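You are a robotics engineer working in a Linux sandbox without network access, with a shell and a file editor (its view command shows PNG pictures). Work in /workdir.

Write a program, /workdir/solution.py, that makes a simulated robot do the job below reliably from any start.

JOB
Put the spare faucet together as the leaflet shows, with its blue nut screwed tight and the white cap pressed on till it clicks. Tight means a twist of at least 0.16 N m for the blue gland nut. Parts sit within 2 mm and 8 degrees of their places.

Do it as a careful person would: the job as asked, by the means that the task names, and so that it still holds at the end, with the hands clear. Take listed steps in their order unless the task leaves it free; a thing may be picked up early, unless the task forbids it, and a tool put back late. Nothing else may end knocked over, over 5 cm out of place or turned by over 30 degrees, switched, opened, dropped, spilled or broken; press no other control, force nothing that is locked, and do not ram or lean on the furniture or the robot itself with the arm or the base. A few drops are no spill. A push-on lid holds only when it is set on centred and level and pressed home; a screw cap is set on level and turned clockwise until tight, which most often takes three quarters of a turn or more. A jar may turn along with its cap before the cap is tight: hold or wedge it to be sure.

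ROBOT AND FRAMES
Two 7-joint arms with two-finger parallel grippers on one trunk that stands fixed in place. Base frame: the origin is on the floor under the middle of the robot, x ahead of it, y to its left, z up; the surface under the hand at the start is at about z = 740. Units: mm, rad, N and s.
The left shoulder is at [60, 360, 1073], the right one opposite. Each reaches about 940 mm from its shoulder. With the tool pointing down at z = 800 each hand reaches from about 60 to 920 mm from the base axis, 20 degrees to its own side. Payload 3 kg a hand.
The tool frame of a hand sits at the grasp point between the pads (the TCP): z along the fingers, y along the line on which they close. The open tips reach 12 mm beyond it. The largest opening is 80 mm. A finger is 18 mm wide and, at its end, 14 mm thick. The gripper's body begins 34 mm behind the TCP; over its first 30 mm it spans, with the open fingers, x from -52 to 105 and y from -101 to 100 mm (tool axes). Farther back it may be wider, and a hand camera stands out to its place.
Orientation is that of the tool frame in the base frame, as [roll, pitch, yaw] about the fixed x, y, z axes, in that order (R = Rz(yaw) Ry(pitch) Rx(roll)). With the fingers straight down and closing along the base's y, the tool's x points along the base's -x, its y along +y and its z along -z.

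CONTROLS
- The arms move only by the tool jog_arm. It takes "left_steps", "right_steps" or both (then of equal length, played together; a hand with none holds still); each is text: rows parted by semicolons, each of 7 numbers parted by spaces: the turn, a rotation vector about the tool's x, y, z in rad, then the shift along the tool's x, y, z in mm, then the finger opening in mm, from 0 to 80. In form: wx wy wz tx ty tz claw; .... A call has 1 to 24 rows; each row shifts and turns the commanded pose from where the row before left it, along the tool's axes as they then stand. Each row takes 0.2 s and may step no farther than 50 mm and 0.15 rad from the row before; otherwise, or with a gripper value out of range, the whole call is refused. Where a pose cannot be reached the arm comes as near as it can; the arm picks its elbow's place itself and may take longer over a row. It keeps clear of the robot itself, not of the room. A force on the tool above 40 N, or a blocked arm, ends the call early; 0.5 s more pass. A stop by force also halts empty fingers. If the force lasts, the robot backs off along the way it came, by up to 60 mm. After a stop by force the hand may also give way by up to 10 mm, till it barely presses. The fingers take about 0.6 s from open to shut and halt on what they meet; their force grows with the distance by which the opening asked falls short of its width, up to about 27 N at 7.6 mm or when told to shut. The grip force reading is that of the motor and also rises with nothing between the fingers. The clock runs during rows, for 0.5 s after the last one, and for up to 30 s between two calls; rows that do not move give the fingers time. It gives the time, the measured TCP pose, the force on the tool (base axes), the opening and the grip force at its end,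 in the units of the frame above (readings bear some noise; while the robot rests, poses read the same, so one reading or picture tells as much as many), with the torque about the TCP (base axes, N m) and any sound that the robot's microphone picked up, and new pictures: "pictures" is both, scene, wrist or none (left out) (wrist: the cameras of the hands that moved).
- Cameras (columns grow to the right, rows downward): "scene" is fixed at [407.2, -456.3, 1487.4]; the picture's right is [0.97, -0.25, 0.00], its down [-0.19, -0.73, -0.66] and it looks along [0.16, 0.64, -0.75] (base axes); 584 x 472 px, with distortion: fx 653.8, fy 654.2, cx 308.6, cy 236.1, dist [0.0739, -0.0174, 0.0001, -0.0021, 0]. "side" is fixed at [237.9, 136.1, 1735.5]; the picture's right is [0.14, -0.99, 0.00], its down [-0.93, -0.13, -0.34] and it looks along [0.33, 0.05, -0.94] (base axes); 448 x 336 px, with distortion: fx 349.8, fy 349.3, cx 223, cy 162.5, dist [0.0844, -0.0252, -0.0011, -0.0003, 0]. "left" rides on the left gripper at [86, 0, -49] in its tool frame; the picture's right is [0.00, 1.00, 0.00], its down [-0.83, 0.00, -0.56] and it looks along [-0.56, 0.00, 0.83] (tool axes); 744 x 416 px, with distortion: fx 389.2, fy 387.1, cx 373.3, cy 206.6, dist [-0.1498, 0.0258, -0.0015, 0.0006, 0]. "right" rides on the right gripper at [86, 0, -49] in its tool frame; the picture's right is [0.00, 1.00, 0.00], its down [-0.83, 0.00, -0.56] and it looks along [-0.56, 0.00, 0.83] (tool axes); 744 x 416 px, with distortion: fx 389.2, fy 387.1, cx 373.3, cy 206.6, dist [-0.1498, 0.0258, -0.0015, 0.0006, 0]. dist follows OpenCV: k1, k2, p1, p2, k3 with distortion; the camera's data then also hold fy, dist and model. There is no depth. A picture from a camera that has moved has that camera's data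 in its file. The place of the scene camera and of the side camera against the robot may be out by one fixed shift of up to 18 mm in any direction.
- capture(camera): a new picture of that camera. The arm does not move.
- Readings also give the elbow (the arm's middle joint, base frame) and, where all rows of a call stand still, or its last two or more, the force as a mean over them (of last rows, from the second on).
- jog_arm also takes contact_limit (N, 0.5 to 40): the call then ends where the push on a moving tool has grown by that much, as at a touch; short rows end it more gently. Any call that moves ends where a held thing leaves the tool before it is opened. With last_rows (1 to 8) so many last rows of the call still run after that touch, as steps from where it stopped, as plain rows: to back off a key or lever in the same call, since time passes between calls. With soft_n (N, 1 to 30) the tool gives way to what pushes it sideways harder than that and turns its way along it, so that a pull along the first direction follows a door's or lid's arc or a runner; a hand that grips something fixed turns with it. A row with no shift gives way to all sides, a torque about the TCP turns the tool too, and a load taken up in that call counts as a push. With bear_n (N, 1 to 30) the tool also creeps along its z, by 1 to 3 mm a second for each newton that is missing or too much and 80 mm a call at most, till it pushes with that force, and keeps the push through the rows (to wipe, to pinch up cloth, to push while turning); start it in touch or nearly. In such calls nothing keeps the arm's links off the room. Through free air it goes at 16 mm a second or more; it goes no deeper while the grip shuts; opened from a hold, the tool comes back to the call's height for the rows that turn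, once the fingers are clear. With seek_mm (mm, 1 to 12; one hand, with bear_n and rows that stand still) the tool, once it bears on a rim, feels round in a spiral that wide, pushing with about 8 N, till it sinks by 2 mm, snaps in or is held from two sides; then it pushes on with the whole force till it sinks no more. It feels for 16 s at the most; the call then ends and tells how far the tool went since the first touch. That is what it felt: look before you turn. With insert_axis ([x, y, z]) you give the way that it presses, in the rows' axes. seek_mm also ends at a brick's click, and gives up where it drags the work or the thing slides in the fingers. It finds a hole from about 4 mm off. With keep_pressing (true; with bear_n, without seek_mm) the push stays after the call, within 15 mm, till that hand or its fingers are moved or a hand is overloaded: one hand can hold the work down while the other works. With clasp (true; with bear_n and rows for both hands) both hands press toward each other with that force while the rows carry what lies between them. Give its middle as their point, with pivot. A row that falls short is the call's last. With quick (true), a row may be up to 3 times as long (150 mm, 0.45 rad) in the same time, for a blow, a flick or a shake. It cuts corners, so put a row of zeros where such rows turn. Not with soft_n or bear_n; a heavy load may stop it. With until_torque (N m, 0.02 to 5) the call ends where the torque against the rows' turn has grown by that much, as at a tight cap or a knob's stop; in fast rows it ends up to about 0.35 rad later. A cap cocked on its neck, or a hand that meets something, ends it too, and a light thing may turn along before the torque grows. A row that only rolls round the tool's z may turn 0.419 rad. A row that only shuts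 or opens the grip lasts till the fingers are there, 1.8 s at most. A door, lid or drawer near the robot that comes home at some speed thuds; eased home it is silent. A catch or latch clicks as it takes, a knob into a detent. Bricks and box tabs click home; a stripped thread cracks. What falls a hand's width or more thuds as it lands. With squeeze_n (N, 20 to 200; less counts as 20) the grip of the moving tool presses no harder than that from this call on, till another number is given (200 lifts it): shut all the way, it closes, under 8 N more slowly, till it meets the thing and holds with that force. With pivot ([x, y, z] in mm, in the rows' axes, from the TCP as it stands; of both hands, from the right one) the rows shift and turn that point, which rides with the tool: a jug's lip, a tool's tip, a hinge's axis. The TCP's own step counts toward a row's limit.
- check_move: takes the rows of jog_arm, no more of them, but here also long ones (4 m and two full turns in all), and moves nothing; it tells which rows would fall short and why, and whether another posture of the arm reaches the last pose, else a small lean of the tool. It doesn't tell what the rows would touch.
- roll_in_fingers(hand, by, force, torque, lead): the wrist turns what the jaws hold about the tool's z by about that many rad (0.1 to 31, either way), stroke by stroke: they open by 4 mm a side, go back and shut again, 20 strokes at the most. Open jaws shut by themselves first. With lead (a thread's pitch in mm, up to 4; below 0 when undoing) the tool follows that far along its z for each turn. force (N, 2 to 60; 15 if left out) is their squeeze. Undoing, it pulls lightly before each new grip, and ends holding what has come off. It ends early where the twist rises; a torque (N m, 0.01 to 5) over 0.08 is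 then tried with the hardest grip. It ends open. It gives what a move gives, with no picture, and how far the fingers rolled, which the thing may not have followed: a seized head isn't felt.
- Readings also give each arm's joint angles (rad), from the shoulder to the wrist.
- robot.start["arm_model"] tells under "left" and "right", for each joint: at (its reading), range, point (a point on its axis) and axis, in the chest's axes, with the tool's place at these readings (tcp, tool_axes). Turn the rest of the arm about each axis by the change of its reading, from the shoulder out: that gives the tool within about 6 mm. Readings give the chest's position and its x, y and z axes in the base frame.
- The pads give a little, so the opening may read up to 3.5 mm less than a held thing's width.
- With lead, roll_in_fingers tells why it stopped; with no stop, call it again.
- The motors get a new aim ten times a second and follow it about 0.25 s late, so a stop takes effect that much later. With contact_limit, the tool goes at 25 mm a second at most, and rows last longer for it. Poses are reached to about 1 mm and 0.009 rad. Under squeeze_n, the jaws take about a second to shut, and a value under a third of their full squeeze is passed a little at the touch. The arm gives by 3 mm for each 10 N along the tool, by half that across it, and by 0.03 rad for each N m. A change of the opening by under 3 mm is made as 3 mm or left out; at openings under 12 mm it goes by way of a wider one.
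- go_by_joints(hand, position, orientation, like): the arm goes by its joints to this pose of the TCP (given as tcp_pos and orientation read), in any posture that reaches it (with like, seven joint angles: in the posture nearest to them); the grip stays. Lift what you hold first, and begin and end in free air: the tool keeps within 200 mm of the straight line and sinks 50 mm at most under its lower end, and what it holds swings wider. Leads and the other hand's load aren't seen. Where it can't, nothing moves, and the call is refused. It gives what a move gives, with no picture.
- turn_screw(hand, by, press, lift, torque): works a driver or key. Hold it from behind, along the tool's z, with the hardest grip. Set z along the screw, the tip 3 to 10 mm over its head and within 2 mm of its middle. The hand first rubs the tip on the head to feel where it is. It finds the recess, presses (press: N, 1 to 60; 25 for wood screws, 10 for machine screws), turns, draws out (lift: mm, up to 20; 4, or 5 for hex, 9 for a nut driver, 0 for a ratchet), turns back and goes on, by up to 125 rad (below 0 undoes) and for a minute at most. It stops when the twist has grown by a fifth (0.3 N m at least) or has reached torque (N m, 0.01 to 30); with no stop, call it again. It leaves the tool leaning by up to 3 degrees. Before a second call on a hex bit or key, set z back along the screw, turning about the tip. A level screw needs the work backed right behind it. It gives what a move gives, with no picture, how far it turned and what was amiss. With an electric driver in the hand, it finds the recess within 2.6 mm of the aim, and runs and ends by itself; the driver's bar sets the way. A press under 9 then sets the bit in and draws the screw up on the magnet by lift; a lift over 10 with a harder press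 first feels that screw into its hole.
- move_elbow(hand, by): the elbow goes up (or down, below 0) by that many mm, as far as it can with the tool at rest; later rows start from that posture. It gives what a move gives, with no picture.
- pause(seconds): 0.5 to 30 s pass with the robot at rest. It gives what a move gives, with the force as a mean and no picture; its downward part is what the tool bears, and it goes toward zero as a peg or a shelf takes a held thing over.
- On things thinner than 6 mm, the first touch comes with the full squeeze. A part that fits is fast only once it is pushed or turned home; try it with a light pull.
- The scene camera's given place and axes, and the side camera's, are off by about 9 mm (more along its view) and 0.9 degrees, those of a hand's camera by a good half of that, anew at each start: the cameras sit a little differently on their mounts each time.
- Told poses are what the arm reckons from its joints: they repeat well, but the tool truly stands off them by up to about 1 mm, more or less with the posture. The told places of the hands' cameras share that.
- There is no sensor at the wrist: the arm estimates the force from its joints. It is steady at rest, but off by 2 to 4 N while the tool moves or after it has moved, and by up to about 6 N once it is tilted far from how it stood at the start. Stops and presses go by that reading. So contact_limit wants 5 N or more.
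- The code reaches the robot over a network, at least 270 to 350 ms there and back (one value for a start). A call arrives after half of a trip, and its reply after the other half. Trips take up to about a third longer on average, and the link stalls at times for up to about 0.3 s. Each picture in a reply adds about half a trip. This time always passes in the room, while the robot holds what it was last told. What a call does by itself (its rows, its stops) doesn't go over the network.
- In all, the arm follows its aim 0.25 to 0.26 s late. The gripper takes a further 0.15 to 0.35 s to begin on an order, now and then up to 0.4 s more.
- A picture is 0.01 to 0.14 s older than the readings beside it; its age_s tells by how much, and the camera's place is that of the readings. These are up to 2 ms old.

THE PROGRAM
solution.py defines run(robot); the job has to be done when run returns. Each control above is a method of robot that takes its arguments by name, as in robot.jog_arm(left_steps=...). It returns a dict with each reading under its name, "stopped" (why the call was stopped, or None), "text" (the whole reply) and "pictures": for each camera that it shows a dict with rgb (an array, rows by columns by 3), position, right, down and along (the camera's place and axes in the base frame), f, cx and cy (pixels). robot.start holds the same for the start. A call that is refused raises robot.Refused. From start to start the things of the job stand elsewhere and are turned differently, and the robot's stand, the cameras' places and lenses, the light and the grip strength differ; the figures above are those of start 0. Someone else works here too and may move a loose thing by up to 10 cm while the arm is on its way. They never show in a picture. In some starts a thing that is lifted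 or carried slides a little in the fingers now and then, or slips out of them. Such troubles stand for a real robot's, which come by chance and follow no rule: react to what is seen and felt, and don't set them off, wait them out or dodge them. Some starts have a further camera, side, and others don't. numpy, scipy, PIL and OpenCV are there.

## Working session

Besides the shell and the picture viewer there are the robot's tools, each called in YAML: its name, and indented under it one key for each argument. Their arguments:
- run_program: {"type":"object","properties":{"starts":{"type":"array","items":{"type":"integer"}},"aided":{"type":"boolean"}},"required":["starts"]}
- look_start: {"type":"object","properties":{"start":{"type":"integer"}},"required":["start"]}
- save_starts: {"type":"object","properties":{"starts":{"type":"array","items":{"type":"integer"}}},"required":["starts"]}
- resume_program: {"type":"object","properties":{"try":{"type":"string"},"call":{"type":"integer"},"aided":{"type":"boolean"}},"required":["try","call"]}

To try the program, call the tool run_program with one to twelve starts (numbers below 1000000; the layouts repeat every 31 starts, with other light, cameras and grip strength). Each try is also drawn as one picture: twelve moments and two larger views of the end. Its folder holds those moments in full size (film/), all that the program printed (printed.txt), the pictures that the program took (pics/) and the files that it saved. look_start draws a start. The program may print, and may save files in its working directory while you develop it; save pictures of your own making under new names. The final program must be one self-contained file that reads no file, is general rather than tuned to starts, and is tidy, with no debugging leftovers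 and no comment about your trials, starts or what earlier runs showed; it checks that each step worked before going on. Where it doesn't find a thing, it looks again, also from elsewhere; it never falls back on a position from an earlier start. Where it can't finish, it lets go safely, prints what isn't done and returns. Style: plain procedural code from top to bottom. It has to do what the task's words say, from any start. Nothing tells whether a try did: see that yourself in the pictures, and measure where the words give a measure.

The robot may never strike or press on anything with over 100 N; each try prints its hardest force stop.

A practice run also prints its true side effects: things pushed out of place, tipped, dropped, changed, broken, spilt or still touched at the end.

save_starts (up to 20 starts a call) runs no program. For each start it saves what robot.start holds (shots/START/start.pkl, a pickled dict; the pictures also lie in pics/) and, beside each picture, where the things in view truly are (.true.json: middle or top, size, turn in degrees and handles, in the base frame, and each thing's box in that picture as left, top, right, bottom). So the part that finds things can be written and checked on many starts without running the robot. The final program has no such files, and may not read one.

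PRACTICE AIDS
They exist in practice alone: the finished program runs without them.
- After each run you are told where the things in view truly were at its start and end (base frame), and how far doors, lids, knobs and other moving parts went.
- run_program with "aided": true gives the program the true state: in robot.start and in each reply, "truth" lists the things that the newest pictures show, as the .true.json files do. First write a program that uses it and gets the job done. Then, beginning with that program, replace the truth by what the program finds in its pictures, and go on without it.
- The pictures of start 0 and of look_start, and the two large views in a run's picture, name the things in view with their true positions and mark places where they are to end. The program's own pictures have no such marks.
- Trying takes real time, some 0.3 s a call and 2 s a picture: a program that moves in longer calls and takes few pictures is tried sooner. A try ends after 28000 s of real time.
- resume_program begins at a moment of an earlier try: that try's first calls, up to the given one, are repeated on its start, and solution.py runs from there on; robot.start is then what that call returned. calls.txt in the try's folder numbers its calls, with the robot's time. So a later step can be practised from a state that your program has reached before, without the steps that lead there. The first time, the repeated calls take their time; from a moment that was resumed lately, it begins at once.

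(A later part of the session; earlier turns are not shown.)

```bash
cd /workdir; ls; ls dev dev/src; wc dev/src/*; cat dev/src/a_head.py dev/src/b_move.py
```

```text
dev
pics
runs
shots
solution.py
start0
dev:
bores.pkl
build.sh
core1.py
core2.py
ed.py
fit1.py
geo.py
layouts.pkl
lg.py
lib0.py
m.png
m1.png
m2.png
mont.py
prog.py
show.py
src
summ.py
t_detect.py
t_map.py
t_masks.py
t_meas.py
t_plan.py
trace.py
wrap.py

dev/src:
a_head.py
b_move.py
c_see.py
d_plan.py
e_steps.py
   63   523  3457 dev/src/a_head.py
  150   772  6154 dev/src/b_move.py
  414  2565 20062 dev/src/c_see.py
  244  1539 11915 dev/src/d_plan.py
  227  1089  8942 dev/src/e_steps.py
 1098  6488 50530 total
"""Put the spare faucet together in the leaflet's order.

The left hand surveys the table, calibrates its camera on the faucet's bore and fits the parts
one by one. A part that it cannot take as it must go in is first moved to a free spot.
Lengths are in mm and angles in degrees, in the base frame unless said otherwise.
"""
import itertools

import cv2
import numpy as np
from scipy import ndimage
from scipy.optimize import least_squares
from scipy.spatial.distance import cdist
from scipy.spatial.transform import Rotation

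TABLE = 740.0
RIM = TABLE + 105.0          # top of the faucet's bore
CARRY = RIM + 80.0           # height of the TCP on the way
TIP = 12.5                   # the fingertips reach this far beyond the TCP
WRIST = 207.0                # from the TCP back to the point that limits the reach
REACH = 795.0
SHOULDER = {'left': np.array([60.0, 360.0]), 'right': np.array([60.0, -360.0])}
SIDE = {'left': 1, 'right': -1}           # the arms mirror each other
PARK = {'left': (400, 390, 1050), 'right': (360, -540, 1060)}
CAMERA = np.array([86.0, 0.0, -49.0])     # in the tool frame
SIGHT = np.array([-0.563, 0.0, 0.827])
# Boxes round half of the hand in the tool frame: its body in three steps, a plug, the camera, its strut, the wrist.
HAND = [[(-20, 0, -55), (20, 101, -34)], [(-26, 0, -80), (26, 101, -55)], [(-34, 0, -160), (34, 101, -80)],
        [(-52, 0, -82), (0, 20, -42)], [(72, 0, -80), (106, 22, -45)], [(0, 0, -95), (90, 12, -68)],
        [(-58, 0, -330), (58, 58, -110)]]
# Columns (x, radius, height) round the faucet, from its bore backward along its pipe.
FAUCET = [(0, 23, 112), (28, 20, 100), (55, 20, 98), (-30, 12, 88), (-45, 12, 86), (-60, 12, 82), (-70, 12, 66), (-75, 13.5, 46)]
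CELL, MAP_CORNER, MAP_SIZE = 5.0, np.array([330.0, -480.0]), (160, 240)

# In the leaflet's order. drums: (radius, from, to) over the part's foot; tone: log brightness,
# red and blue against the wood; tips: height of the fingertips over the foot in the grip;
# width: the opening then; seat: height of the foot against the rim when fitted.
PARTS = {
    'strainer': dict(colour='grey', tone=(0.0, -0.17, 0.3), drums=[(14, 0, 12.2)], tips=6, width=26.5, seat=-51),
    'seat ring': dict(colour='grey', tone=(-0.9, -0.16, 0.33), drums=[(14, 0, 9.8)], tips=5.5, width=26.5, seat=-39),
    'disc': dict(colour='grey', tone=(0.55, -0.17, 0.31), drums=[(14, 0, 11)], tips=5.5, width=26.5, seat=-28),
    'spindle': dict(colour='brass', tone=(-0.6, 0.26, -1.1), tips=21, width=11, seat=-17,
                    drums=[(14, 0, 7), (6, 7, 33), (4.6, 33, 45), (2.8, 45, 53)]),
    'packing ring': dict(colour='red', tone=(-1.0, 0.8, 0.1), drums=[(14, 0, 10.2)], tips=5.5, width=26.5, seat=-9),
    'nut': dict(colour='blue', tone=(-0.65, -0.55, 1.27), drums=[(22.5, 0, 16.3)], tips=6, width=43.7, seat=-10),
    'lever': dict(colour='blue', tone=(-0.65, -0.55, 1.27), drums=[(11.5, 0, 11.5)], tips=2.5, width=22, seat=16),
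    'cap': dict(colour='grey', tone=(0.55, -0.17, 0.31), drums=[(9, 0, 11.5)], tips=4, width=17, seat=29),
}
HANDLE = ((0, 62, 68.5), (6.4, 8, 4), 7.0)     # of the lever: distances from the hub's middle, half widths there, height
SPINDLE_TOP = 36.0           # over the rim
SQUARE = 7.0                 # the opening on the spindle's square

world = {}


class Trouble(Exception):
    """A step did not go as it should; it may be tried again."""


class Lost(Exception):
    """The job cannot be finished."""


# ---------------------------------------------------------------- moving

def spin(yaw):
    return Rotation.from_euler('z', yaw, degrees=True).as_matrix()


def frame(yaw, lean):
    """Tool axes with the fingers down; a positive lean points them away from the camera."""
    return spin(yaw) @ Rotation.from_euler('y', -lean, degrees=True).as_matrix() @ np.diag([-1.0, 1.0, -1.0])


def wrap(angle, period=360.0):
    return (angle + period / 2) % period - period / 2


def bearing(hand, p):
    x, y = np.asarray(p)[:2] - SHOULDER[hand]
    return np.degrees(np.arctan2(y, x))


def in_reach(hand, p, yaw, lean):
    """Whether the arm gets there without stretching fully or running a wrist joint to its end."""
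    fingers = frame(yaw, lean)[:, 2]
    wrist = np.asarray(p) - WRIST * fingers
    far, az = np.linalg.norm(wrist[:2] - SHOULDER[hand]), bearing(hand, wrist)
    outward = np.degrees(np.arcsin(fingers @ spin(az)[:, 0]))
    return (max(290, 7 * outward + 230) < far <= REACH - 0.25 * max(0.0, wrist[2] - 1130)
            and -190 <= SIDE[hand] * (yaw - az) <= 108)


def drawn_in(hand, p, yaw, lean):
    """The nearest place on the way to the shoulder that is in reach and clear of what stands on the table."""
    for back in range(0, 400, 4):
        nearer = p - back * spin(bearing(hand, p))[:, 0]
        if in_reach(hand, nearer, yaw, lean) and clearance(world['fixed'], nearer, yaw, lean, 80) > 15:
            return nearer
    raise Trouble('a place to look from is out of reach')


def measured(hand):
    reply = world['reply']
    axes = Rotation.from_euler('xyz', reply[hand + '_orientation']).as_matrix()
    return np.array(reply[hand + '_tcp_pos'], float), axes


def adopt_pose(hand):
    """Take the measured pose for the commanded one; the last joint tells how the wrist is wound."""
    p, axes = measured(hand)
    wound = bearing(hand, p) + SIDE[hand] * np.degrees(world['reply'][hand + '_joint angles'][6])
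    yaw = wound + wrap(np.degrees(np.arctan2(-axes[0, 1], axes[1, 1])) - wound)
    world[hand].update(p=p, axes=axes, yaw=yaw, lean=np.degrees(np.arcsin(-axes[2, 0])))


def jog(hand, rows, **options):
    """Play the rows and return why they were stopped, or None."""
    for first in range(0, len(rows), 24):
        text = '; '.join(' '.join(f'{v:.5f}' for v in [*row, world[hand]['opening']]) for row in rows[first:first + 24])
        world['reply'] = world['robot'].jog_arm(**{hand + '_steps': text}, **options)
        if world['reply']['stopped']:
            return world['reply']['stopped']
    return None


def move(hand, p, yaw=None, lean=None, step=45.0, **limit):
    """Move straight. With a limit of force or torque, the result says whether that ended the move."""
    arm = world[hand]
    start = np.array([*arm['p'], arm['yaw'], arm['lean']])
    goal = np.array([*p, arm['yaw'] if yaw is None else yaw, arm['lean'] if lean is None else lean], float)
    way = goal - start
    count = max(np.linalg.norm(way[:3]) / step, np.linalg.norm(way[3:]) / 7.0, 0.5)
    count = int(np.ceil(count if limit else 1.5 * count))
    rows, here, axes = [], arm['p'], arm['axes']
    for t in np.arange(1, count + 1) / count:
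        pose = start + way * (t if limit else t * t * (3 - 2 * t))
        turned = frame(*pose[3:])
        rows.append([*Rotation.from_matrix(axes.T @ turned).as_rotvec(), *(axes.T @ (pose[:3] - here))])
        here, axes = pose[:3], turned
    stopped = jog(hand, rows, **limit)
    if not stopped:
        arm.update(p=goal[:3], axes=axes, yaw=goal[3], lean=goal[4])
        if not limit and np.linalg.norm(measured(hand)[0] - goal[:3]) > 30:
            adopt_pose(hand)
            raise Trouble('the arm fell short of its aim')
        return False
    if 'contact_limit' in limit and 'as much as was asked' in stopped:
        along = np.clip((measured(hand)[0] - start[:3]) @ way[:3] / (way[:3] @ way[:3]), 0, 1)
        arm['p'] = start[:3] + along * way[:3]
        return True
    adopt_pose(hand)
    if 'until_torque' in limit and ('torque' in stopped or 'twist' in stopped):
        return True
    raise Trouble(stopped)


def move_exactly(hand, p, yaw=None, lean=None):
    """Move in free air and take out what error is left."""
    move(hand, p, yaw, lean)
    for _ in range(3):
        here, axes = measured(hand)
        twisted = Rotation.from_matrix(axes.T @ world[hand]['axes']).magnitude() > 0.012
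        if np.linalg.norm((here - p) * (1, 1, 0.6)) < 0.5 and not twisted:
            break
        world[hand].update(p=here, axes=axes if twisted else world[hand]['axes'])
        move(hand, p)


def set_fingers(hand, opening):
    world[hand]['opening'] = float(np.clip(opening, 0, 80))
    jog(hand, [[0] * 6] * 2)
    return world['reply'][hand + '_opening']


def rise(hand):
    x, y, z = world[hand]['p']
    if z < CARRY - 1:
        move(hand, (x, y, CARRY))


def raise_elbow(hand):
    """The elbow drifts sideways over many moves, to where the forearm could meet a wall."""
    arm = world[hand]
    out = world['reply'][hand + '_elbow'][:2] - SHOULDER[hand]
    if abs(out @ spin(bearing(hand, arm['p'] - WRIST * arm['axes'][:, 2]))[:2, 1]) > 45:
        world['reply'] = world['robot'].move_elbow(hand=hand, by=100)


def travel(hand, p, yaw, lean):
    """Go up, across and down, turning on the robot's side of the table if the way is tight."""
    rise(hand)
    raise_elbow(hand)
    arm = world[hand]
    start = np.array([*arm['p'], arm['yaw'], arm['lean']])
    goal = np.array([p[0], p[1], max(p[2], CARRY), yaw, lean])
    poses = start + np.linspace(0, 1, 15)[:, None] * (goal - start)
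    room = [clearance(world['fixed'], pose[:3], *pose[3:], arm['opening']) for pose in poses]
    if min(room) < min(room[0], room[-1], 25) - 3:
        print('  via', np.round(room))
        middle = on_axis(100) - (170, 0, 0)
        move(hand, middle)
        move(hand, middle, yaw, lean)
    move(hand, goal[:3], yaw, lean)
    raise_elbow(hand)
    move_exactly(hand, np.array(p, float))


def park(hand):
    if np.linalg.norm(world[hand]['p'] - PARK[hand]) > 10:
        travel(hand, PARK[hand], bearing(hand, PARK[hand]), 0)
```

```bash
cd /workdir; cat dev/src/c_see.py
```

```text
# ---------------------------------------------------------------- pictures

def shoot(hand):
    """A picture of the hand's camera, with its tones: log brightness, red and blue against the wood."""
    shot = world['robot'].capture(camera=hand)['pictures'][hand]
    u, _, vt = np.linalg.svd(np.column_stack([shot['right'], shot['down'], shot['along']]))
    soft = cv2.GaussianBlur(shot['rgb'].astype(np.float32), (0, 0), 0.7)
    red, green, blue = np.moveaxis(np.log(soft + 6), -1, 0)
    tones = np.dstack([green, red - green, blue - green])
    if 'wood' not in world[hand]:
        warmth = tones[..., 1] - tones[..., 2]
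        world[hand]['wood'] = np.median(tones[(warmth > 0.3) & (warmth < 1.0)], axis=0)
    told = np.array(shot['position'], float), u @ vt
    cam = dict(told=told, soft=soft, tones=tones - world[hand]['wood'], dist=np.array(shot['dist'], float),
               matrix=np.array([[shot['f'], 0, shot['cx']], [0, shot['fy'], shot['cy']], [0, 0, 1]]))
    return mounted(cam, world[hand]['mount'])


def mounted(cam, mount):
    """The camera with its told place corrected by a shift and a turn on its mount."""
    position, axes = cam['told']
    return dict(cam, position=position + axes @ mount[:3], axes=axes @ Rotation.from_rotvec(mount[3:6]).as_matrix())


def project(cam, points):
    q = (np.asarray(points, float) - cam['position']) @ cam['axes']
    x, y = np.moveaxis(q[..., :2] / np.maximum(q[..., 2:], 1e-3), -1, 0)
    k1, k2, p1, p2, k3 = cam['dist']
    r2 = np.minimum(x * x + y * y, 4.0)
    k = 1 + r2 * (k1 + r2 * (k2 + r2 * k3))
    bent = np.stack([x * k + 2 * p1 * x * y + p2 * (r2 + 2 * x * x), y * k + p1 * (r2 + 2 * y * y) + 2 * p2 * x * y], -1)
    return bent * cam['matrix'].diagonal()[:2] + cam['matrix'][:2, 2]


def on_level(cam, pixels, z):
    """Where the rays of these pixels meet the height z."""
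    flat = cv2.undistortPointsIter(np.asarray(pixels, float).reshape(-1, 1, 2), cam['matrix'], cam['dist'],
                                   None, None, (3, 30, 1e-8)).reshape(-1, 2)
    rays = np.c_[flat, np.ones(len(flat))] @ cam['axes'].T
    return cam['position'] + rays * ((z - cam['position'][2]) / rays[:, 2:])


def sample(image, pixels):
    where = np.clip(pixels, -1e4, 1e4).astype(np.float32).reshape(len(pixels), -1, 2)
    values = cv2.remap(image.astype(np.float32, copy=False), where, None, cv2.INTER_LINEAR)
    return values.reshape(pixels.shape[:-1] + image.shape[2:])


def level_grid(corner, size, cell, z):
    x, y = np.meshgrid(*(corner[k] + cell * np.arange(size[k]) for k in (0, 1)), indexing='ij')
    return np.stack([x, y, np.full(x.shape, float(z))], -1)


def colour_masks(tones):
    red, blue = tones[..., 1], tones[..., 2]
    return {'grey': (blue - red > 0.25) & (blue - red <= 1.0), 'blue': blue - red > 1.0,
            'red': (red > 0.35) & (blue > -0.3), 'brass': (blue < -0.33) & (red > 0.03)}


def not_wood(tones):
    return np.any(list(colour_masks(tones).values()), axis=0)


def view_pose(target, distance, yaw, lean):
    """The pose from which the hand's camera has the target in the middle of its picture."""
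    return np.asarray(target, float) - frame(yaw, lean) @ (CAMERA + distance * SIGHT), yaw, lean


def arc(radius, z, middle, half, count=40):
    """Points of a level circle about the origin, and their outward directions."""
    angles = np.radians(middle + np.linspace(-half, half, count))
    out = np.c_[np.cos(angles), np.sin(angles), np.zeros(count)]
    return radius * out + (0, 0, z), out


def heading(cam, p):
    x, y = (p - cam['position'])[:2]
    return np.degrees(np.arctan2(y, x))


def find_edges(cam, points, out, image, mix, span):
    """Search across a model's edge for the steepest rise of the mixed channels.

    Returns the pixels found, the directions of the search and a weight for each.
    """
    pixels = project(cam, points)
    along = project(cam, points + 0.1 * np.cross((0, 0, 1), out)) - pixels
    along /= np.linalg.norm(along, axis=1, keepdims=True)
    across = along[:, ::-1] * (1, -1)
    across *= np.sign(np.sum(across * (project(cam, points + 0.1 * out) - pixels), axis=1, keepdims=True))
    steps = np.arange(-span - 2, span + 2.01, 0.5)
    line = pixels[:, None] + across[:, None] * steps[:, None]
    profile = sum(sample(image, line + k * along[:, None]) for k in (-1, 0, 1)) / 3
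    profile = np.sum(profile * np.reshape(mix, (-1, 1, 3)), axis=2)
    slope = (profile[:, 3:] - profile[:, :-3]) / 1.5
    best, row = 1 + np.argmax(slope[:, 1:-1], axis=1), np.arange(len(points))
    before, peak, after = (slope[row, best + k] for k in (-1, 0, 1))
    offset = steps[best] + 0.75 + np.clip(0.25 * (before - after) / np.minimum(before - 2 * peak + after, -1e-6), -0.5, 0.5)
    inside = np.all((pixels > span + 3) & (pixels < np.array(image.shape[1::-1]) - span - 4), axis=1)
    good = inside & (peak >= np.maximum(before, after)) & (peak > 0.025)
    return pixels + across * offset[:, None], across, np.where(good, np.minimum(peak / 0.1, 1), 0)


def misfit(cam, points, edges):
    pixels, across, weight = edges
    return weight * np.sum((project(cam, points) - pixels) * across, axis=1)


def fit_edges(cam, pose, outline, spans):
    """Fit a pose (x, y, z, yaw) at its height to a picture. outline(cam, pose) gives the edges to go by."""
    pose = np.array(pose, float)
    for span in spans:
        points, out, image, mix = outline(cam, pose)
        edges = find_edges(cam, placed(points, pose), out @ spin(pose[3]).T, image, mix, span)
        free = [0, 1, 3] if np.abs(points[:, :2]).max() > 30 else [0, 1]
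        change = np.eye(4)[free]
        fit = least_squares(lambda d: np.r_[misfit(cam, placed(points, pose + d @ change), edges), 0.05 * d],
                            np.zeros(len(free)), loss='cauchy', f_scale=0.5)
        pose += fit.x @ change
    close = np.abs(misfit(cam, placed(points, pose), edges)) < edges[2]
    return dict(pose=pose, cam=cam, points=points @ spin(pose[3]).T, edges=edges, quality=np.mean(close * edges[2]))


def placed(points, pose):
    return points @ spin(pose[3]).T + pose[:3]


def solve_mount(sights):
    """The camera's mount, and the place of the one thing that all these fits show."""
    last = sights[-1]['pose']

    def errors(x):
        seen = [misfit(mounted(s['cam'], x), s['points'] + (*x[6:], last[2]), s['edges']) for s in sights]
        return np.concatenate(seen + [x[:3] / 2.7, x[3:6] / 0.0053])

    x = least_squares(errors, np.r_[np.zeros(6), last[:2]], loss='soft_l1', f_scale=0.5,
                      x_scale=[1, 1, 1, 0.01, 0.01, 0.01, 1, 1]).x
    return x[:6], np.r_[x[6:], last[2:]], np.mean(np.abs(errors(x)))


# ---------------------------------------------------------------- the faucet

def on_axis(height):
    """The point on the bore's axis that high over the rim."""
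    return world['bore'] + (0, 0, height)


def ring_kernel(inner, outer):
    radius = np.hypot(*np.mgrid[-22:23, -22:23])
    ring = np.clip(radius - inner + 0.5, 0, 1) * np.clip(outer - radius + 0.5, 0, 1)
    return (ring / ring.sum()).astype(np.float32)


def spot_bore(cam):
    """The likeliest place of an orange ring with a dark inside at the rim's height, and its score."""
    grid = level_grid((520, -120), (400, 480), 1.0, RIM)
    tones = sample(cam['tones'], project(cam, grid))
    orange = colour_masks(tones)['brass'].astype(np.float32)
    slope = np.array(np.gradient(cv2.GaussianBlur(tones[..., 0], (0, 0), 0.7)))
    slope /= np.hypot(*slope) + 0.04
    out = np.mgrid[-22:23, -22:23] / (np.hypot(*np.mgrid[-22:23, -22:23]) + 1e-6)
    edge = sum(cv2.filter2D(slope[k], -1, (ring_kernel(14.8, 16.6) * out[k]).astype(np.float32)) for k in (0, 1))
    score = edge * cv2.filter2D(orange, -1, ring_kernel(13, 17.5)) ** 2
    best = np.unravel_index(score.argmax(), score.shape)
    return score[best], grid[best]


def rim_outline(cam, pose):
    """The rim's far outer edge, by its colour, and its near inner edge, by its brightness."""
    away = heading(cam, pose[:3])
    (far, far_out), (near, near_out) = arc(17.05, 0, away, 75), arc(15.5, 0, away + 180, 75)
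    mix = np.repeat([[-0.01, 0, 0.01], [0.01, 0.007, 0]], 40, axis=0)
    return np.vstack([far, near]), np.vstack([far_out, near_out]), cam['soft'], mix


def slide_outline(cam, pose, outline, span):
    """The pose within span of this one at which the outline lies on the most edges."""
    points, out, image, mix = outline(cam, pose)
    points, out = placed(points, pose), out @ spin(pose[3]).T
    count = int(4 * span) + 1
    shifts = level_grid((-span, -span), (count, count), 0.5, 0).reshape(-1, 1, 3)
    outer, inner = (sample(image, project(cam, points + shifts + side * out)) for side in (0.6, -0.6))
    score = np.tanh(np.sum((outer - inner) * mix, axis=2) / 0.1).mean(axis=1)
    return pose + np.r_[shifts[score.argmax(), 0], 0]


def calibrate_on_bore():
    """Look at the bore from several sides, which gives both its place and the camera's mount."""
    hand, sights = 'left', []
    bore = np.r_[world['bore'], 0]
    for offset, yaw in [((0, 0, 170), 0), ((0, 0, 110), 0), ((-20, -50, 80), 0), ((0, 0, 70), -80), ((0, 0, 70), 80),
                        ((0, 50, 60), 0), ((0, 0, 40), 0)]:
        move(hand, drawn_in(hand, bore[:3] + offset, yaw, 0), yaw, 0)
        cam = shoot(hand)
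        sight = fit_edges(cam, slide_outline(cam, bore, rim_outline, 14), rim_outline, (4, 2.5, 2))
        if sight['quality'] > 0.3:
            sights.append(sight)
            world[hand]['mount'], bore, error = solve_mount(sights)
    if len(sights) < 5 or error > 0.6:
        raise Trouble('the bore was not seen well enough')
    world['bore'] = bore[:3]
    world['spout'] = direction_of([mounted(s['cam'], world[hand]['mount']) for s in sights], 'brass', 45, -30)[0]


def direction_of(cams, colour, radius, height):
    """The direction and the width of what sticks out from the bore's axis in this colour."""
    points, out = arc(radius, height, 0, 179.5, 360)
    seen = [colour_masks(sample(cam['tones'], project(cam, points + world['bore'])))[colour] for cam in cams]
    there = np.mean(seen, axis=0) > 0.8
    x, y, _ = there @ out
    return np.degrees(np.arctan2(y, x)), np.radians(there.sum()) * radius


def faucet_points():
    """Points on the faucet's plate and on the columns round it."""
    points = [arc(share * radius, z, 0, 180, 20)[0] + (x, 0, 0) for x, radius, top in FAUCET
              for z, share in [(z, 1) for z in np.linspace(5, top, 12)] + [(top, 0.4)]]
    points.append(level_grid((-30, -60), (14, 13), 10.0, 6).reshape(-1, 3))
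    return placed(np.vstack(points), (*world['bore'][:2], TABLE, world['spout'] + 180))


def map_obstacles(cams):
    """Points on all that stands on the table besides the loose parts.

    What hides the wood is taken to rise away from the robot as steeply as the leaflet's stand.
    """
    grid = level_grid(MAP_CORNER, MAP_SIZE, CELL, TABLE)
    bare, hidden = np.zeros((2, *MAP_SIZE), bool)
    for cam in cams:
        pixels = project(cam, grid)
        seen = sample(~fingers_in(cam), pixels) > 0.9
        covered = sample(not_wood(cam['tones']), pixels) > 0.5
        bare |= seen & ~covered
        hidden |= seen & covered
    x, y, _ = np.moveaxis((grid - world['bore']) @ spin(world['spout'] + 180), -1, 0)
    hidden &= ~bare & ~((x > -110) & (x < 120) & (np.abs(y) < 62))
    for name, part in world['parts'].items():
        for point in part_points(name, part)[::7]:
            hidden &= np.hypot(*np.moveaxis(grid[..., :2] - point[:2], -1, 0)) > 15
    hidden = ndimage.binary_opening(ndimage.binary_closing(hidden, iterations=2), iterations=2)
    depth = np.zeros(MAP_SIZE)
    for row in range(1, MAP_SIZE[0]):
        depth[row] = (depth[row - 1] + CELL) * hidden[row]
    height = np.where(hidden, np.clip(1.75 * depth, 25, 330), 0)
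    height[:, np.sum(hidden, axis=0) * CELL > 400] = 330
    lowest = ndimage.minimum_filter(height, 3)
    points = [grid[(height >= z) & (lowest < z)] + (0, 0, z) for z in np.arange(5, 331, 10)]
    world['fixed'] = np.vstack(points + [faucet_points()])
    world['bare'] = bare


def fingers_in(cam):
    """Where the picture shows the hand's own open fingers."""
    rows, columns = np.mgrid[:cam['tones'].shape[0], :cam['tones'].shape[1]]
    side = np.abs(columns - cam['matrix'][0, 2])
    return (rows > 0.72 * len(rows) + np.maximum(0, side - 250) * 0.5) & (side > 105)


# ---------------------------------------------------------------- the loose parts

def handle_edge(side, z, first, last):
    x = np.linspace(first, last, 20)
    return np.c_[x, side * np.interp(x, *HANDLE[:2]), np.full(20, z)]


def part_pieces(name, tipped):
    """The part as convex pieces, each given by points on its edges. Tipped by 90, its top points along x."""
    pieces = [np.vstack([arc(radius, z, 0, 180, 37)[0] for z in ends]) for radius, *ends in PARTS[name]['drums']]
    if name == 'lever':
        pieces.append(np.vstack([handle_edge(side, z, 0, HANDLE[0][-1]) for side in (-1, 1) for z in (0, HANDLE[2])]))
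    if tipped == 90:
        middle, angle = (26, 103.5) if name == 'spindle' else (pieces[0][:, 2].mean(), 90)
        pieces = [Rotation.from_euler('y', angle, degrees=True).apply(piece - (0, 0, middle)) for piece in pieces]
        lowest = np.vstack(pieces)[:, 2].min()
        pieces = [piece - (0, 0, lowest) for piece in pieces]
    return pieces


def part_points(name, part):
    return placed(np.vstack(part_pieces(name, part['tipped'])), part['pose'])


def silhouette(cam, pieces, corner, shape):
    mask = np.zeros(shape, np.uint8)
    for piece in pieces:
        hull = cv2.convexHull((project(cam, piece) - corner).astype(np.float32))
        cv2.fillConvexPoly(mask, np.round(hull * 16).astype(np.int32), 1, shift=4)
    return mask > 0


def match_blob(cam, name, blob, corner):
    """Stand the part where its silhouette covers the blob best; returns their overlap and the pose."""
    pixels = np.argwhere(blob)[:, ::-1] + corner
    middle = pixels.mean(axis=0)
    pieces, yaws = part_pieces(name, 0), [0.0]
    if name == 'strainer':                # its polished side mirrors the wood
        pieces = [pieces[0] * (1, 1, 0.3) + (0, 0, 8.4)]
    if name == 'lever':
        spread = on_level(cam, pixels[::3], TABLE + 6)[:, :2]
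        x, y = np.linalg.eigh(np.cov(spread.T))[1][:, 1]
        yaws = np.degrees(np.arctan2(y, x)) + np.array([0, 180])
    results = []
    for yaw in yaws:
        pose = np.r_[on_level(cam, middle, TABLE + 8)[0, :2], TABLE, yaw]
        for _ in range(4):
            mask = silhouette(cam, [placed(piece, pose) for piece in pieces], corner, blob.shape)
            if not mask.any():
                break
            ends = on_level(cam, [middle, np.argwhere(mask)[:, ::-1].mean(axis=0) + corner], TABLE + 8)
            pose[:2] += (ends[0] - ends[1])[:2]
        results.append((np.sum(mask & blob) / np.sum(mask | blob), pose))
    return max(results, key=lambda result: result[0])


def spot_parts(cam):
    """The best match for each part among the blobs that have wood around them."""
    found, other, faucet = {}, not_wood(cam['tones']), project(cam, faucet_points())
    for colour, mask in colour_masks(cam['tones']).items():
        mask = ndimage.binary_opening(ndimage.binary_fill_holes(ndimage.binary_closing(mask, iterations=2)))
        labels, _ = ndimage.label(mask)
        for label, box in enumerate(ndimage.find_objects(labels), 1):
            if any(s.start < 4 or s.stop > size - 4 for s, size in zip(box, mask.shape)):
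                continue
            box = tuple(slice(max(0, s.start - 40), s.stop + 40) for s in box)
            blob, corner = labels[box] == label, np.array([box[1].start, box[0].start])
            middle = np.argwhere(blob)[:, ::-1].mean(axis=0) + corner
            place = on_level(cam, middle, TABLE + 8)[0]
            scale = ((place - cam['position']) @ cam['axes'][:, 2]) / cam['matrix'][0, 0]
            area = blob.sum() * scale ** 2
            if np.linalg.norm(faucet - middle, axis=1).min() * scale < 6:
                continue
            around = ndimage.binary_dilation(blob, iterations=7) & ~ndimage.binary_dilation(blob, iterations=3)
            wood = around & ~other[box]
            if not 150 < area < 3500 or wood.sum() < 0.6 * around.sum() or not (300 < place[0] < 1000 and -400 < place[1] < 650):
                continue
            light = cam['tones'][box][..., 0]
            light = np.percentile(light[blob], 75) - np.percentile(light[wood], 75)
            matches = []
            for name, part in PARTS.items():
                if part['colour'] == colour:
                    score, pose = match_blob(cam, name, blob, corner)
                    matches.append((score - (colour == 'grey') * 2 * max(0, abs(light - part['tone'][0]) - 0.25), name, pose))
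            score, name, pose = max(matches, key=lambda match: match[0])
            if score > found.get(name, {'score': 0.5})['score']:
                found[name] = dict(score=score, pose=pose, tipped=0)
    return found


def top_outline(name):
    """The edges of the part that stand out against the table: the far side of its top, and the handle."""
    def outline(cam, pose):
        radius, _, top = PARTS[name]['drums'][0]
        away = heading(cam, pose[:3]) - pose[3]
        points, out = arc(radius, top, away, 75)
        if name == 'spindle':
            keep = np.abs(np.linspace(-75, 75, len(points))) > 32
            points, out = points[keep], out[keep]
        if name == 'lever':
            near, near_out = arc(radius, 0.5, away + 180, 70)
            points, out = np.vstack([points, near]), np.vstack([out, near_out])
            points, out = points[out[:, 0] < 0.3], out[out[:, 0] < 0.3]
            eye = (cam['position'] - pose[:3]) @ spin(pose[3])
            for side in (-1, 1):
                points = np.vstack([points, handle_edge(side, 0.5 if side * eye[1] > 7 else HANDLE[2], 22, 56)])
                out = np.vstack([out, [(0, side, 0)] * 20])
        tone = np.array(PARTS[name]['tone'])
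        mix = tone * (0.15, 1, 1)
        return points, out, cam['tones'], -mix / (mix @ tone)
    return outline


def disc_windows(cam, foot):
    """The direction in which the two dark windows lie, of a disc whose foot is about there."""
    points, out = zip(*(arc(radius, 11, 0, 178, 90) for radius in (6, 7, 8)))
    away, pulls = spin(heading(cam, foot))[:, 0], []
    for shift in np.arange(-9, 3.1, 0.75):
        light = sample(cam['tones'], project(cam, np.array(points) + foot + shift * away))[..., 0]
        dark = np.clip(np.percentile(light, 75) - light - 0.12, 0, 0.2).sum(axis=0)
        pulls.append(np.sum(dark * (out[0][:, 0] + 1j * out[0][:, 1]) ** 2))
    return np.degrees(np.angle(max(pulls, key=abs))) / 2


def measure_part(cam, name):
    """The exact pose of a part that stands close to the camera, near where it was noted."""
    outline, pose = top_outline(name), world['parts'][name]['pose']
    sight = fit_edges(cam, slide_outline(cam, pose, outline, 5), outline, (4, 2.5, 2))
    if name == 'disc':
        sight['pose'][3] = disc_windows(cam, sight['pose'][:3])
    return sight


def note_parts(cams):
    """Keep the best sighting of each loose part."""
    best = {}
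    for cam in cams:
        for name, part in spot_parts(cam).items():
            if name in world['todo'] and part['score'] > best.get(name, {'score': 0.6})['score']:
                best[name] = part
    world['parts'].update(best)
    return best


def survey(shift=(0, 0), turn=0):
    """Pictures of the whole work area from the left hand."""
    park('right')
    cams = []
    for x, y, lean in [(520, 330, -18), (760, 330, -10), (740, 20, -4), (520, -60, -16)]:
        target = (x + shift[0], y + shift[1], TABLE)
        p, yaw, lean = view_pose(target, 400, 0.7 * bearing('left', target) + turn, lean)
        travel('left', drawn_in('left', p, yaw, lean), yaw, lean)
        cams.append(shoot('left'))
    return cams
```

```bash
cd /workdir; cat dev/src/d_plan.py
```

```text
# ---------------------------------------------------------------- choosing a grip

def clearance(points, p, yaw, lean, opening):
    """How near the hand in this pose comes to any of the points."""
    half = opening / 2
    finger = [[(-9, half, -8), (9, half + 15, TIP)], [(-11, half, -34), (11, half + 28, -8)]]
    q = (points - p) @ frame(yaw, lean)
    q[:, 1] = np.abs(q[:, 1])
    room = 60.0
    for low, high in finger + HAND:
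        near = q[np.all((q > np.subtract(low, room)) & (q < np.add(high, room)), axis=1)]
        room = np.linalg.norm(near - np.clip(near, low, high), axis=1).min(initial=room)
    return room


def obstacles(but=None, near=None):
    others = [part_points(name, part)[::3] for name, part in world['parts'].items() if name != but]
    points = np.vstack([world['fixed']] + others)
    return points if near is None else points[np.linalg.norm(points[:, :2] - near[:2], axis=1) < 300]


def over_tips(lean):
    """The height of the TCP over the lowest corner of the fingertips."""
    return TIP * np.cos(np.radians(lean)) + 8.5 * np.sin(np.radians(abs(lean)))


def fitting_yaw(name, turned):
    """The hand's yaw over the faucet when it holds the part turned by so much against itself."""
    middle = bearing('left', world['bore']) if world['lean'] else 0
    if name == 'disc':                    # its windows lie across the spout
        return middle + wrap(world['spout'] + 90 - turned - middle, 180)
    if name == 'lever':
        return wrap(world['spout'] - turned)
    return 0.0


def possible_grips(name):
    """Ways to hold the part, whatever the room: the place of the fingertips against it, the hand's
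    yaw and lean, the lean to set it down with, the width held and a price for being awkward."""
    yaw, tipped = world['parts'][name]['pose'][3], world['parts'][name]['tipped']
    width, tips, radius = PARTS[name]['width'], PARTS[name]['tips'], PARTS[name]['drums'][0][0]
    leans = {world['lean'], 0, 9, 16, 26, -12, -24, -34, -44}
    if tipped:                            # the hand rocks from one lean to the other, which rights the part
        tips = 2.5 if tipped == 180 or name == 'spindle' else radius - 5.5
        for turn in range(0, 360, 20 if tipped == 180 else 180):
            for lean, release in [(-48, 32)] * (turn == 0 or tipped == 180) + [(32, -48)] * (turn == 180 or tipped == 180):
                yield (0, 0, tips), yaw + turn, lean, release, width, 0
            for lean in leans:
                yield (0, 0, tips), yaw + turn, lean, lean, width, 80 + abs(lean)
    elif name == 'lever':                 # taken askew by its handle, it swings in line with the fingers
        for lean, end, turn in itertools.product(leans, (0, 180), (0, 8, -8, 18, -18)):
            yield (0, 0, tips), yaw + end + turn, lean, lean, width, abs(lean) + 0.3 * abs(turn)
            yield 40 * spin(yaw)[:, 0] + (0, 0, 1.5), yaw + end + 2.7 * turn, lean, lean, 14, 20 + abs(lean) + abs(turn)
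    else:
        for lean, turn in itertools.product(leans, range(0, 360, 10)):
            steep = abs(lean) > 20
            yield (0, 0, 2.5 if steep and name != 'spindle' else tips), turn, lean, lean, width, abs(lean)
            if steep and name == 'spindle':
                yield (0, 0, tips) - 8 * np.sign(lean) * spin(turn)[:, 0], turn, lean, lean, width, 10 + abs(lean)


def choose_grip(name):
    """The best grip in reach; it is direct if the part can go straight on to the faucet with it."""
    part = world['parts'][name]
    points, choices = obstacles(name, part['pose']), []
    for (tips, yaw, lean, release, width, price), hand in itertools.product(possible_grips(name), SHOULDER):
        p = part['pose'][:3] + tips + (0, 0, over_tips(lean))
        middle = bearing(hand, p) - 40 * SIDE[hand]
        yaw = middle + wrap(yaw - middle)
        if not in_reach(hand, p, yaw, lean):
            continue
        turned = wrap(part['pose'][3] - yaw)
        askew = abs(wrap(turned, 180)) if width != PARTS[name]['width'] else 0
        grip = dict(hand=hand, p=p, yaw=yaw, lean=lean, release=release, width=width, opening=width + 17 + 0.7 * askew)
        room = clearance(points, p, yaw, lean, grip['opening'])
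        final = fitting_yaw(name, turned)
        grip['direct'] = (hand == 'left' and lean == world['lean'] and room > 7 and width == PARTS[name]['width']
                          and not part['tipped'] and abs(final) <= 70 and in_reach(hand, on_axis(40), final, lean))
        price += (0.15 * abs(final) if grip['direct'] else 100 + 15 * (hand == 'right')) + 0.1 * abs(yaw - bearing(hand, p))
        price += 3 * max(0, 20 - room) + 8 * max(0, 8 - room)
        price += 60 * sum(same_grip(grip, failed, 25) for failed in world['failed'])
        price -= 12 * same_grip(grip, dict(world[hand], hand=hand), 3)
        if room > 2.5:
            choices.append((price, grip))
    if not choices:
        del world['parts'][name]
        raise Trouble('no hand can get at it')
    return min(choices, key=lambda choice: choice[0])[1]


def same_grip(one, other, angle):
    return (one['hand'] == other['hand'] and np.linalg.norm(one['p'][:2] - other['p'][:2]) < 8
            and abs(one['yaw'] - other['yaw']) < angle and abs(one['lean'] - other['lean']) < angle / 2)


def way_out(name, grip):
    """The shortest level shift of the gripped part that leaves nothing over it."""
    points, own = obstacles(name, grip['p']), part_points(name, world['parts'][name])[::3]
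    tall = points[points[:, 2] > TABLE + 25]
    for far, direction in itertools.product(range(0, 100, 6), range(0, 360, 30)):
        shift = far * spin(direction)[:, 0]
        if (cdist(tall[:, :2], (own + shift)[:, :2]).min(initial=99) > 5
                and clearance(points, grip['p'] + shift, grip['yaw'], grip['lean'], grip['width']) > 2.5):
            return shift
    raise Trouble('it is hemmed in')


# ---------------------------------------------------------------- taking and setting down

def search(name):
    """Look for the part all over the table, from other places each time."""
    for shift, turn in [((0, 0), 0), ((40, -70), 30), ((-50, 50), -35)]:
        if name in note_parts(survey(shift, turn)):
            return
    raise Lost(f'the {name} is nowhere to be seen')


def calibrate_on_part(hand, name):
    """Find the camera's mount from several looks at a part."""
    pose, sights = world['parts'][name]['pose'], []
    az = bearing(hand, pose)
    for distance, turn in [(330, 0), (260, -45), (260, 45), (260, 0)]:
        p, yaw, lean = view_pose(pose[:3], distance, az + turn, 0)
        travel(hand, drawn_in(hand, p, yaw, lean), yaw, lean)
        cam = shoot(hand)
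        if name in note_parts([cam]):
            sights.append(measure_part(cam, name))
    mount, pose, error = solve_mount(sights) if len(sights) >= 3 else (None, None, np.inf)
    if error > 0.6:
        del world['parts'][name]
        raise Trouble(f'the {hand} hand did not see it stay in one place')
    world[hand].update(mount=mount, calibrated=True)
    world['parts'][name]['pose'] = pose


def look_closely(name, hand):
    """Measure the part from where the hand is; returns whether it was there."""
    cam = shoot(hand)
    seen = name in note_parts([cam])
    sight = measure_part(cam, name)
    print('   look', seen, round(sight['quality'], 2), np.round(sight['pose'], 1)) if sight['quality'] < 0.75 else None
    world['parts'][name]['pose'] = sight['pose']
    return sight['quality'] > (0.35 if seen else 0.5)


def approach(name):
    """Bring a hand over the part, until two looks agree on how to grip it."""
    grip, looks = None, 0
    for _ in range(12):
        if name not in world['parts']:
            search(name)
        last, grip = grip, choose_grip(name)
        hand = grip['hand']
        looks = looks + 1 if last and same_grip(grip, last, 5) else 0
        if looks == 2 and np.linalg.norm(grip['p'] - last['p']) < 3:
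            return grip
        if looks:
            looks = 1
            move_exactly(hand, grip['p'] + (0, 0, 22), grip['yaw'])
        else:
            park('right' if hand == 'left' else 'left')
            if not world[hand].get('calibrated'):
                calibrate_on_part(hand, name)
            world[hand]['opening'] = grip['opening']
            world['failed'].append(grip)
            travel(hand, grip['p'] + (0, 0, 55), grip['yaw'], grip['lean'])
            world['failed'].pop()
        if not look_closely(name, hand):
            del world['parts'][name]
            grip = None
    raise Trouble('it was not seen clearly')


def take(name):
    """Grip the part and lift it. Returns whether it can go straight on to the faucet."""
    grip = approach(name)
    hand, p, part = grip['hand'], grip['p'], world['parts'][name]
    out = way_out(name, grip)
    world['failed'].append(grip)
    move(hand, p + (0, 0, 22), grip['yaw'])
    if move(hand, p, step=5, contact_limit=9):
        raise Trouble('the hand met something on its way down')
    move_exactly(hand, p)
    if abs(set_fingers(hand, 0) - grip['width']) > 2.5:
        set_fingers(hand, grip['opening'])
        raise Trouble('the fingers did not shut on it')
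    world['failed'].clear()
    del world['parts'][name]
    if grip['width'] != PARTS[name]['width']:
        yaw = part['pose'][3] + wrap(grip['yaw'] - part['pose'][3], 180)
        part['pose'] = np.r_[p[:2] - 40 * spin(yaw)[:2, 0], TABLE, yaw]
    here, axes = measured(hand)
    world['held'] = dict(grip, name=name, tipped=part['tipped'], turned=part['pose'][3] - grip['yaw'],
                         offset=(part['pose'][:3] - here) @ axes * (1, 0, 1), points=(part_points(name, part) - here) @ axes)
    debug_shot(hand)
    if out.any():
        print('  out', np.round(out))
        move(hand, p + (0, 0, 3))
        move(hand, p + out + (0, 0, 3))
    rise(hand)
    return grip['direct']


def let_go():
    held = world.pop('held')
    set_fingers(held['hand'], held['width'] + 17)
    rise(held['hand'])


def free_spots():
    """Bare places on the table within the left hand's easy reach, the roomiest first."""
    grid = level_grid(MAP_CORNER, MAP_SIZE, CELL, TABLE)[::4, ::4]
    bare = ndimage.distance_transform_edt(np.pad(world['bare'], 1))[1:-1:4, 1:-1:4] * CELL
    spots = grid[(bare > 45) & (np.abs(np.linalg.norm(grid[..., :2] - SHOULDER['left'], axis=2) - 550) < 170)]
    points = obstacles()
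    gaps = cdist(spots[:, :2], points[:, :2]) - 60 * (points[:, 2] > TABLE + 30)
    far = np.linalg.norm(spots - on_axis(-105) + (170, 0, 0), axis=1)
    return spots[np.argsort(0.05 * far - np.minimum(gaps.min(axis=1), 100))]


def set_down():
    """Put the held part on a free spot, turned so that the left hand can take it well."""
    held = world['held']
    hand, name, lean = held['hand'], held['name'], held['release']
    rocked = lean != held['lean']
    tipped = max(0, held['tipped'] - 90 * rocked)
    turned = 180 * (lean > 0) if rocked and tipped else held['turned']
    for spot, turn in itertools.product(free_spots(), (0, 40, -40, 80, -80)):
        yaw = az = bearing(hand, spot)
        if name == 'lever' or tipped:
            wanted = world['spout'] if name == 'lever' else bearing('left', spot)
            yaw += SIDE[hand] * np.clip(wrap(SIDE[hand] * (wanted - turned - az) + 40) - 40, -170, 100)
        yaw += turn
        axes = frame(yaw, lean)
        p = spot - np.r_[(axes @ held['offset'])[:2], min((held['points'] @ axes[2]).min(), -over_tips(lean))]
        if in_reach(hand, p, yaw, lean) and clearance(obstacles(near=p), p, yaw, lean, held['width'] + 17) > 15:
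            travel(hand, p + (0, 0, 15), yaw, lean)
            move(hand, p - (0, 0, 1), step=2, contact_limit=6)
            let_go()
            world['parts'][name] = dict(pose=np.r_[spot, yaw + turned], tipped=tipped)
            return
    raise Trouble('there is no free spot on the table')
```

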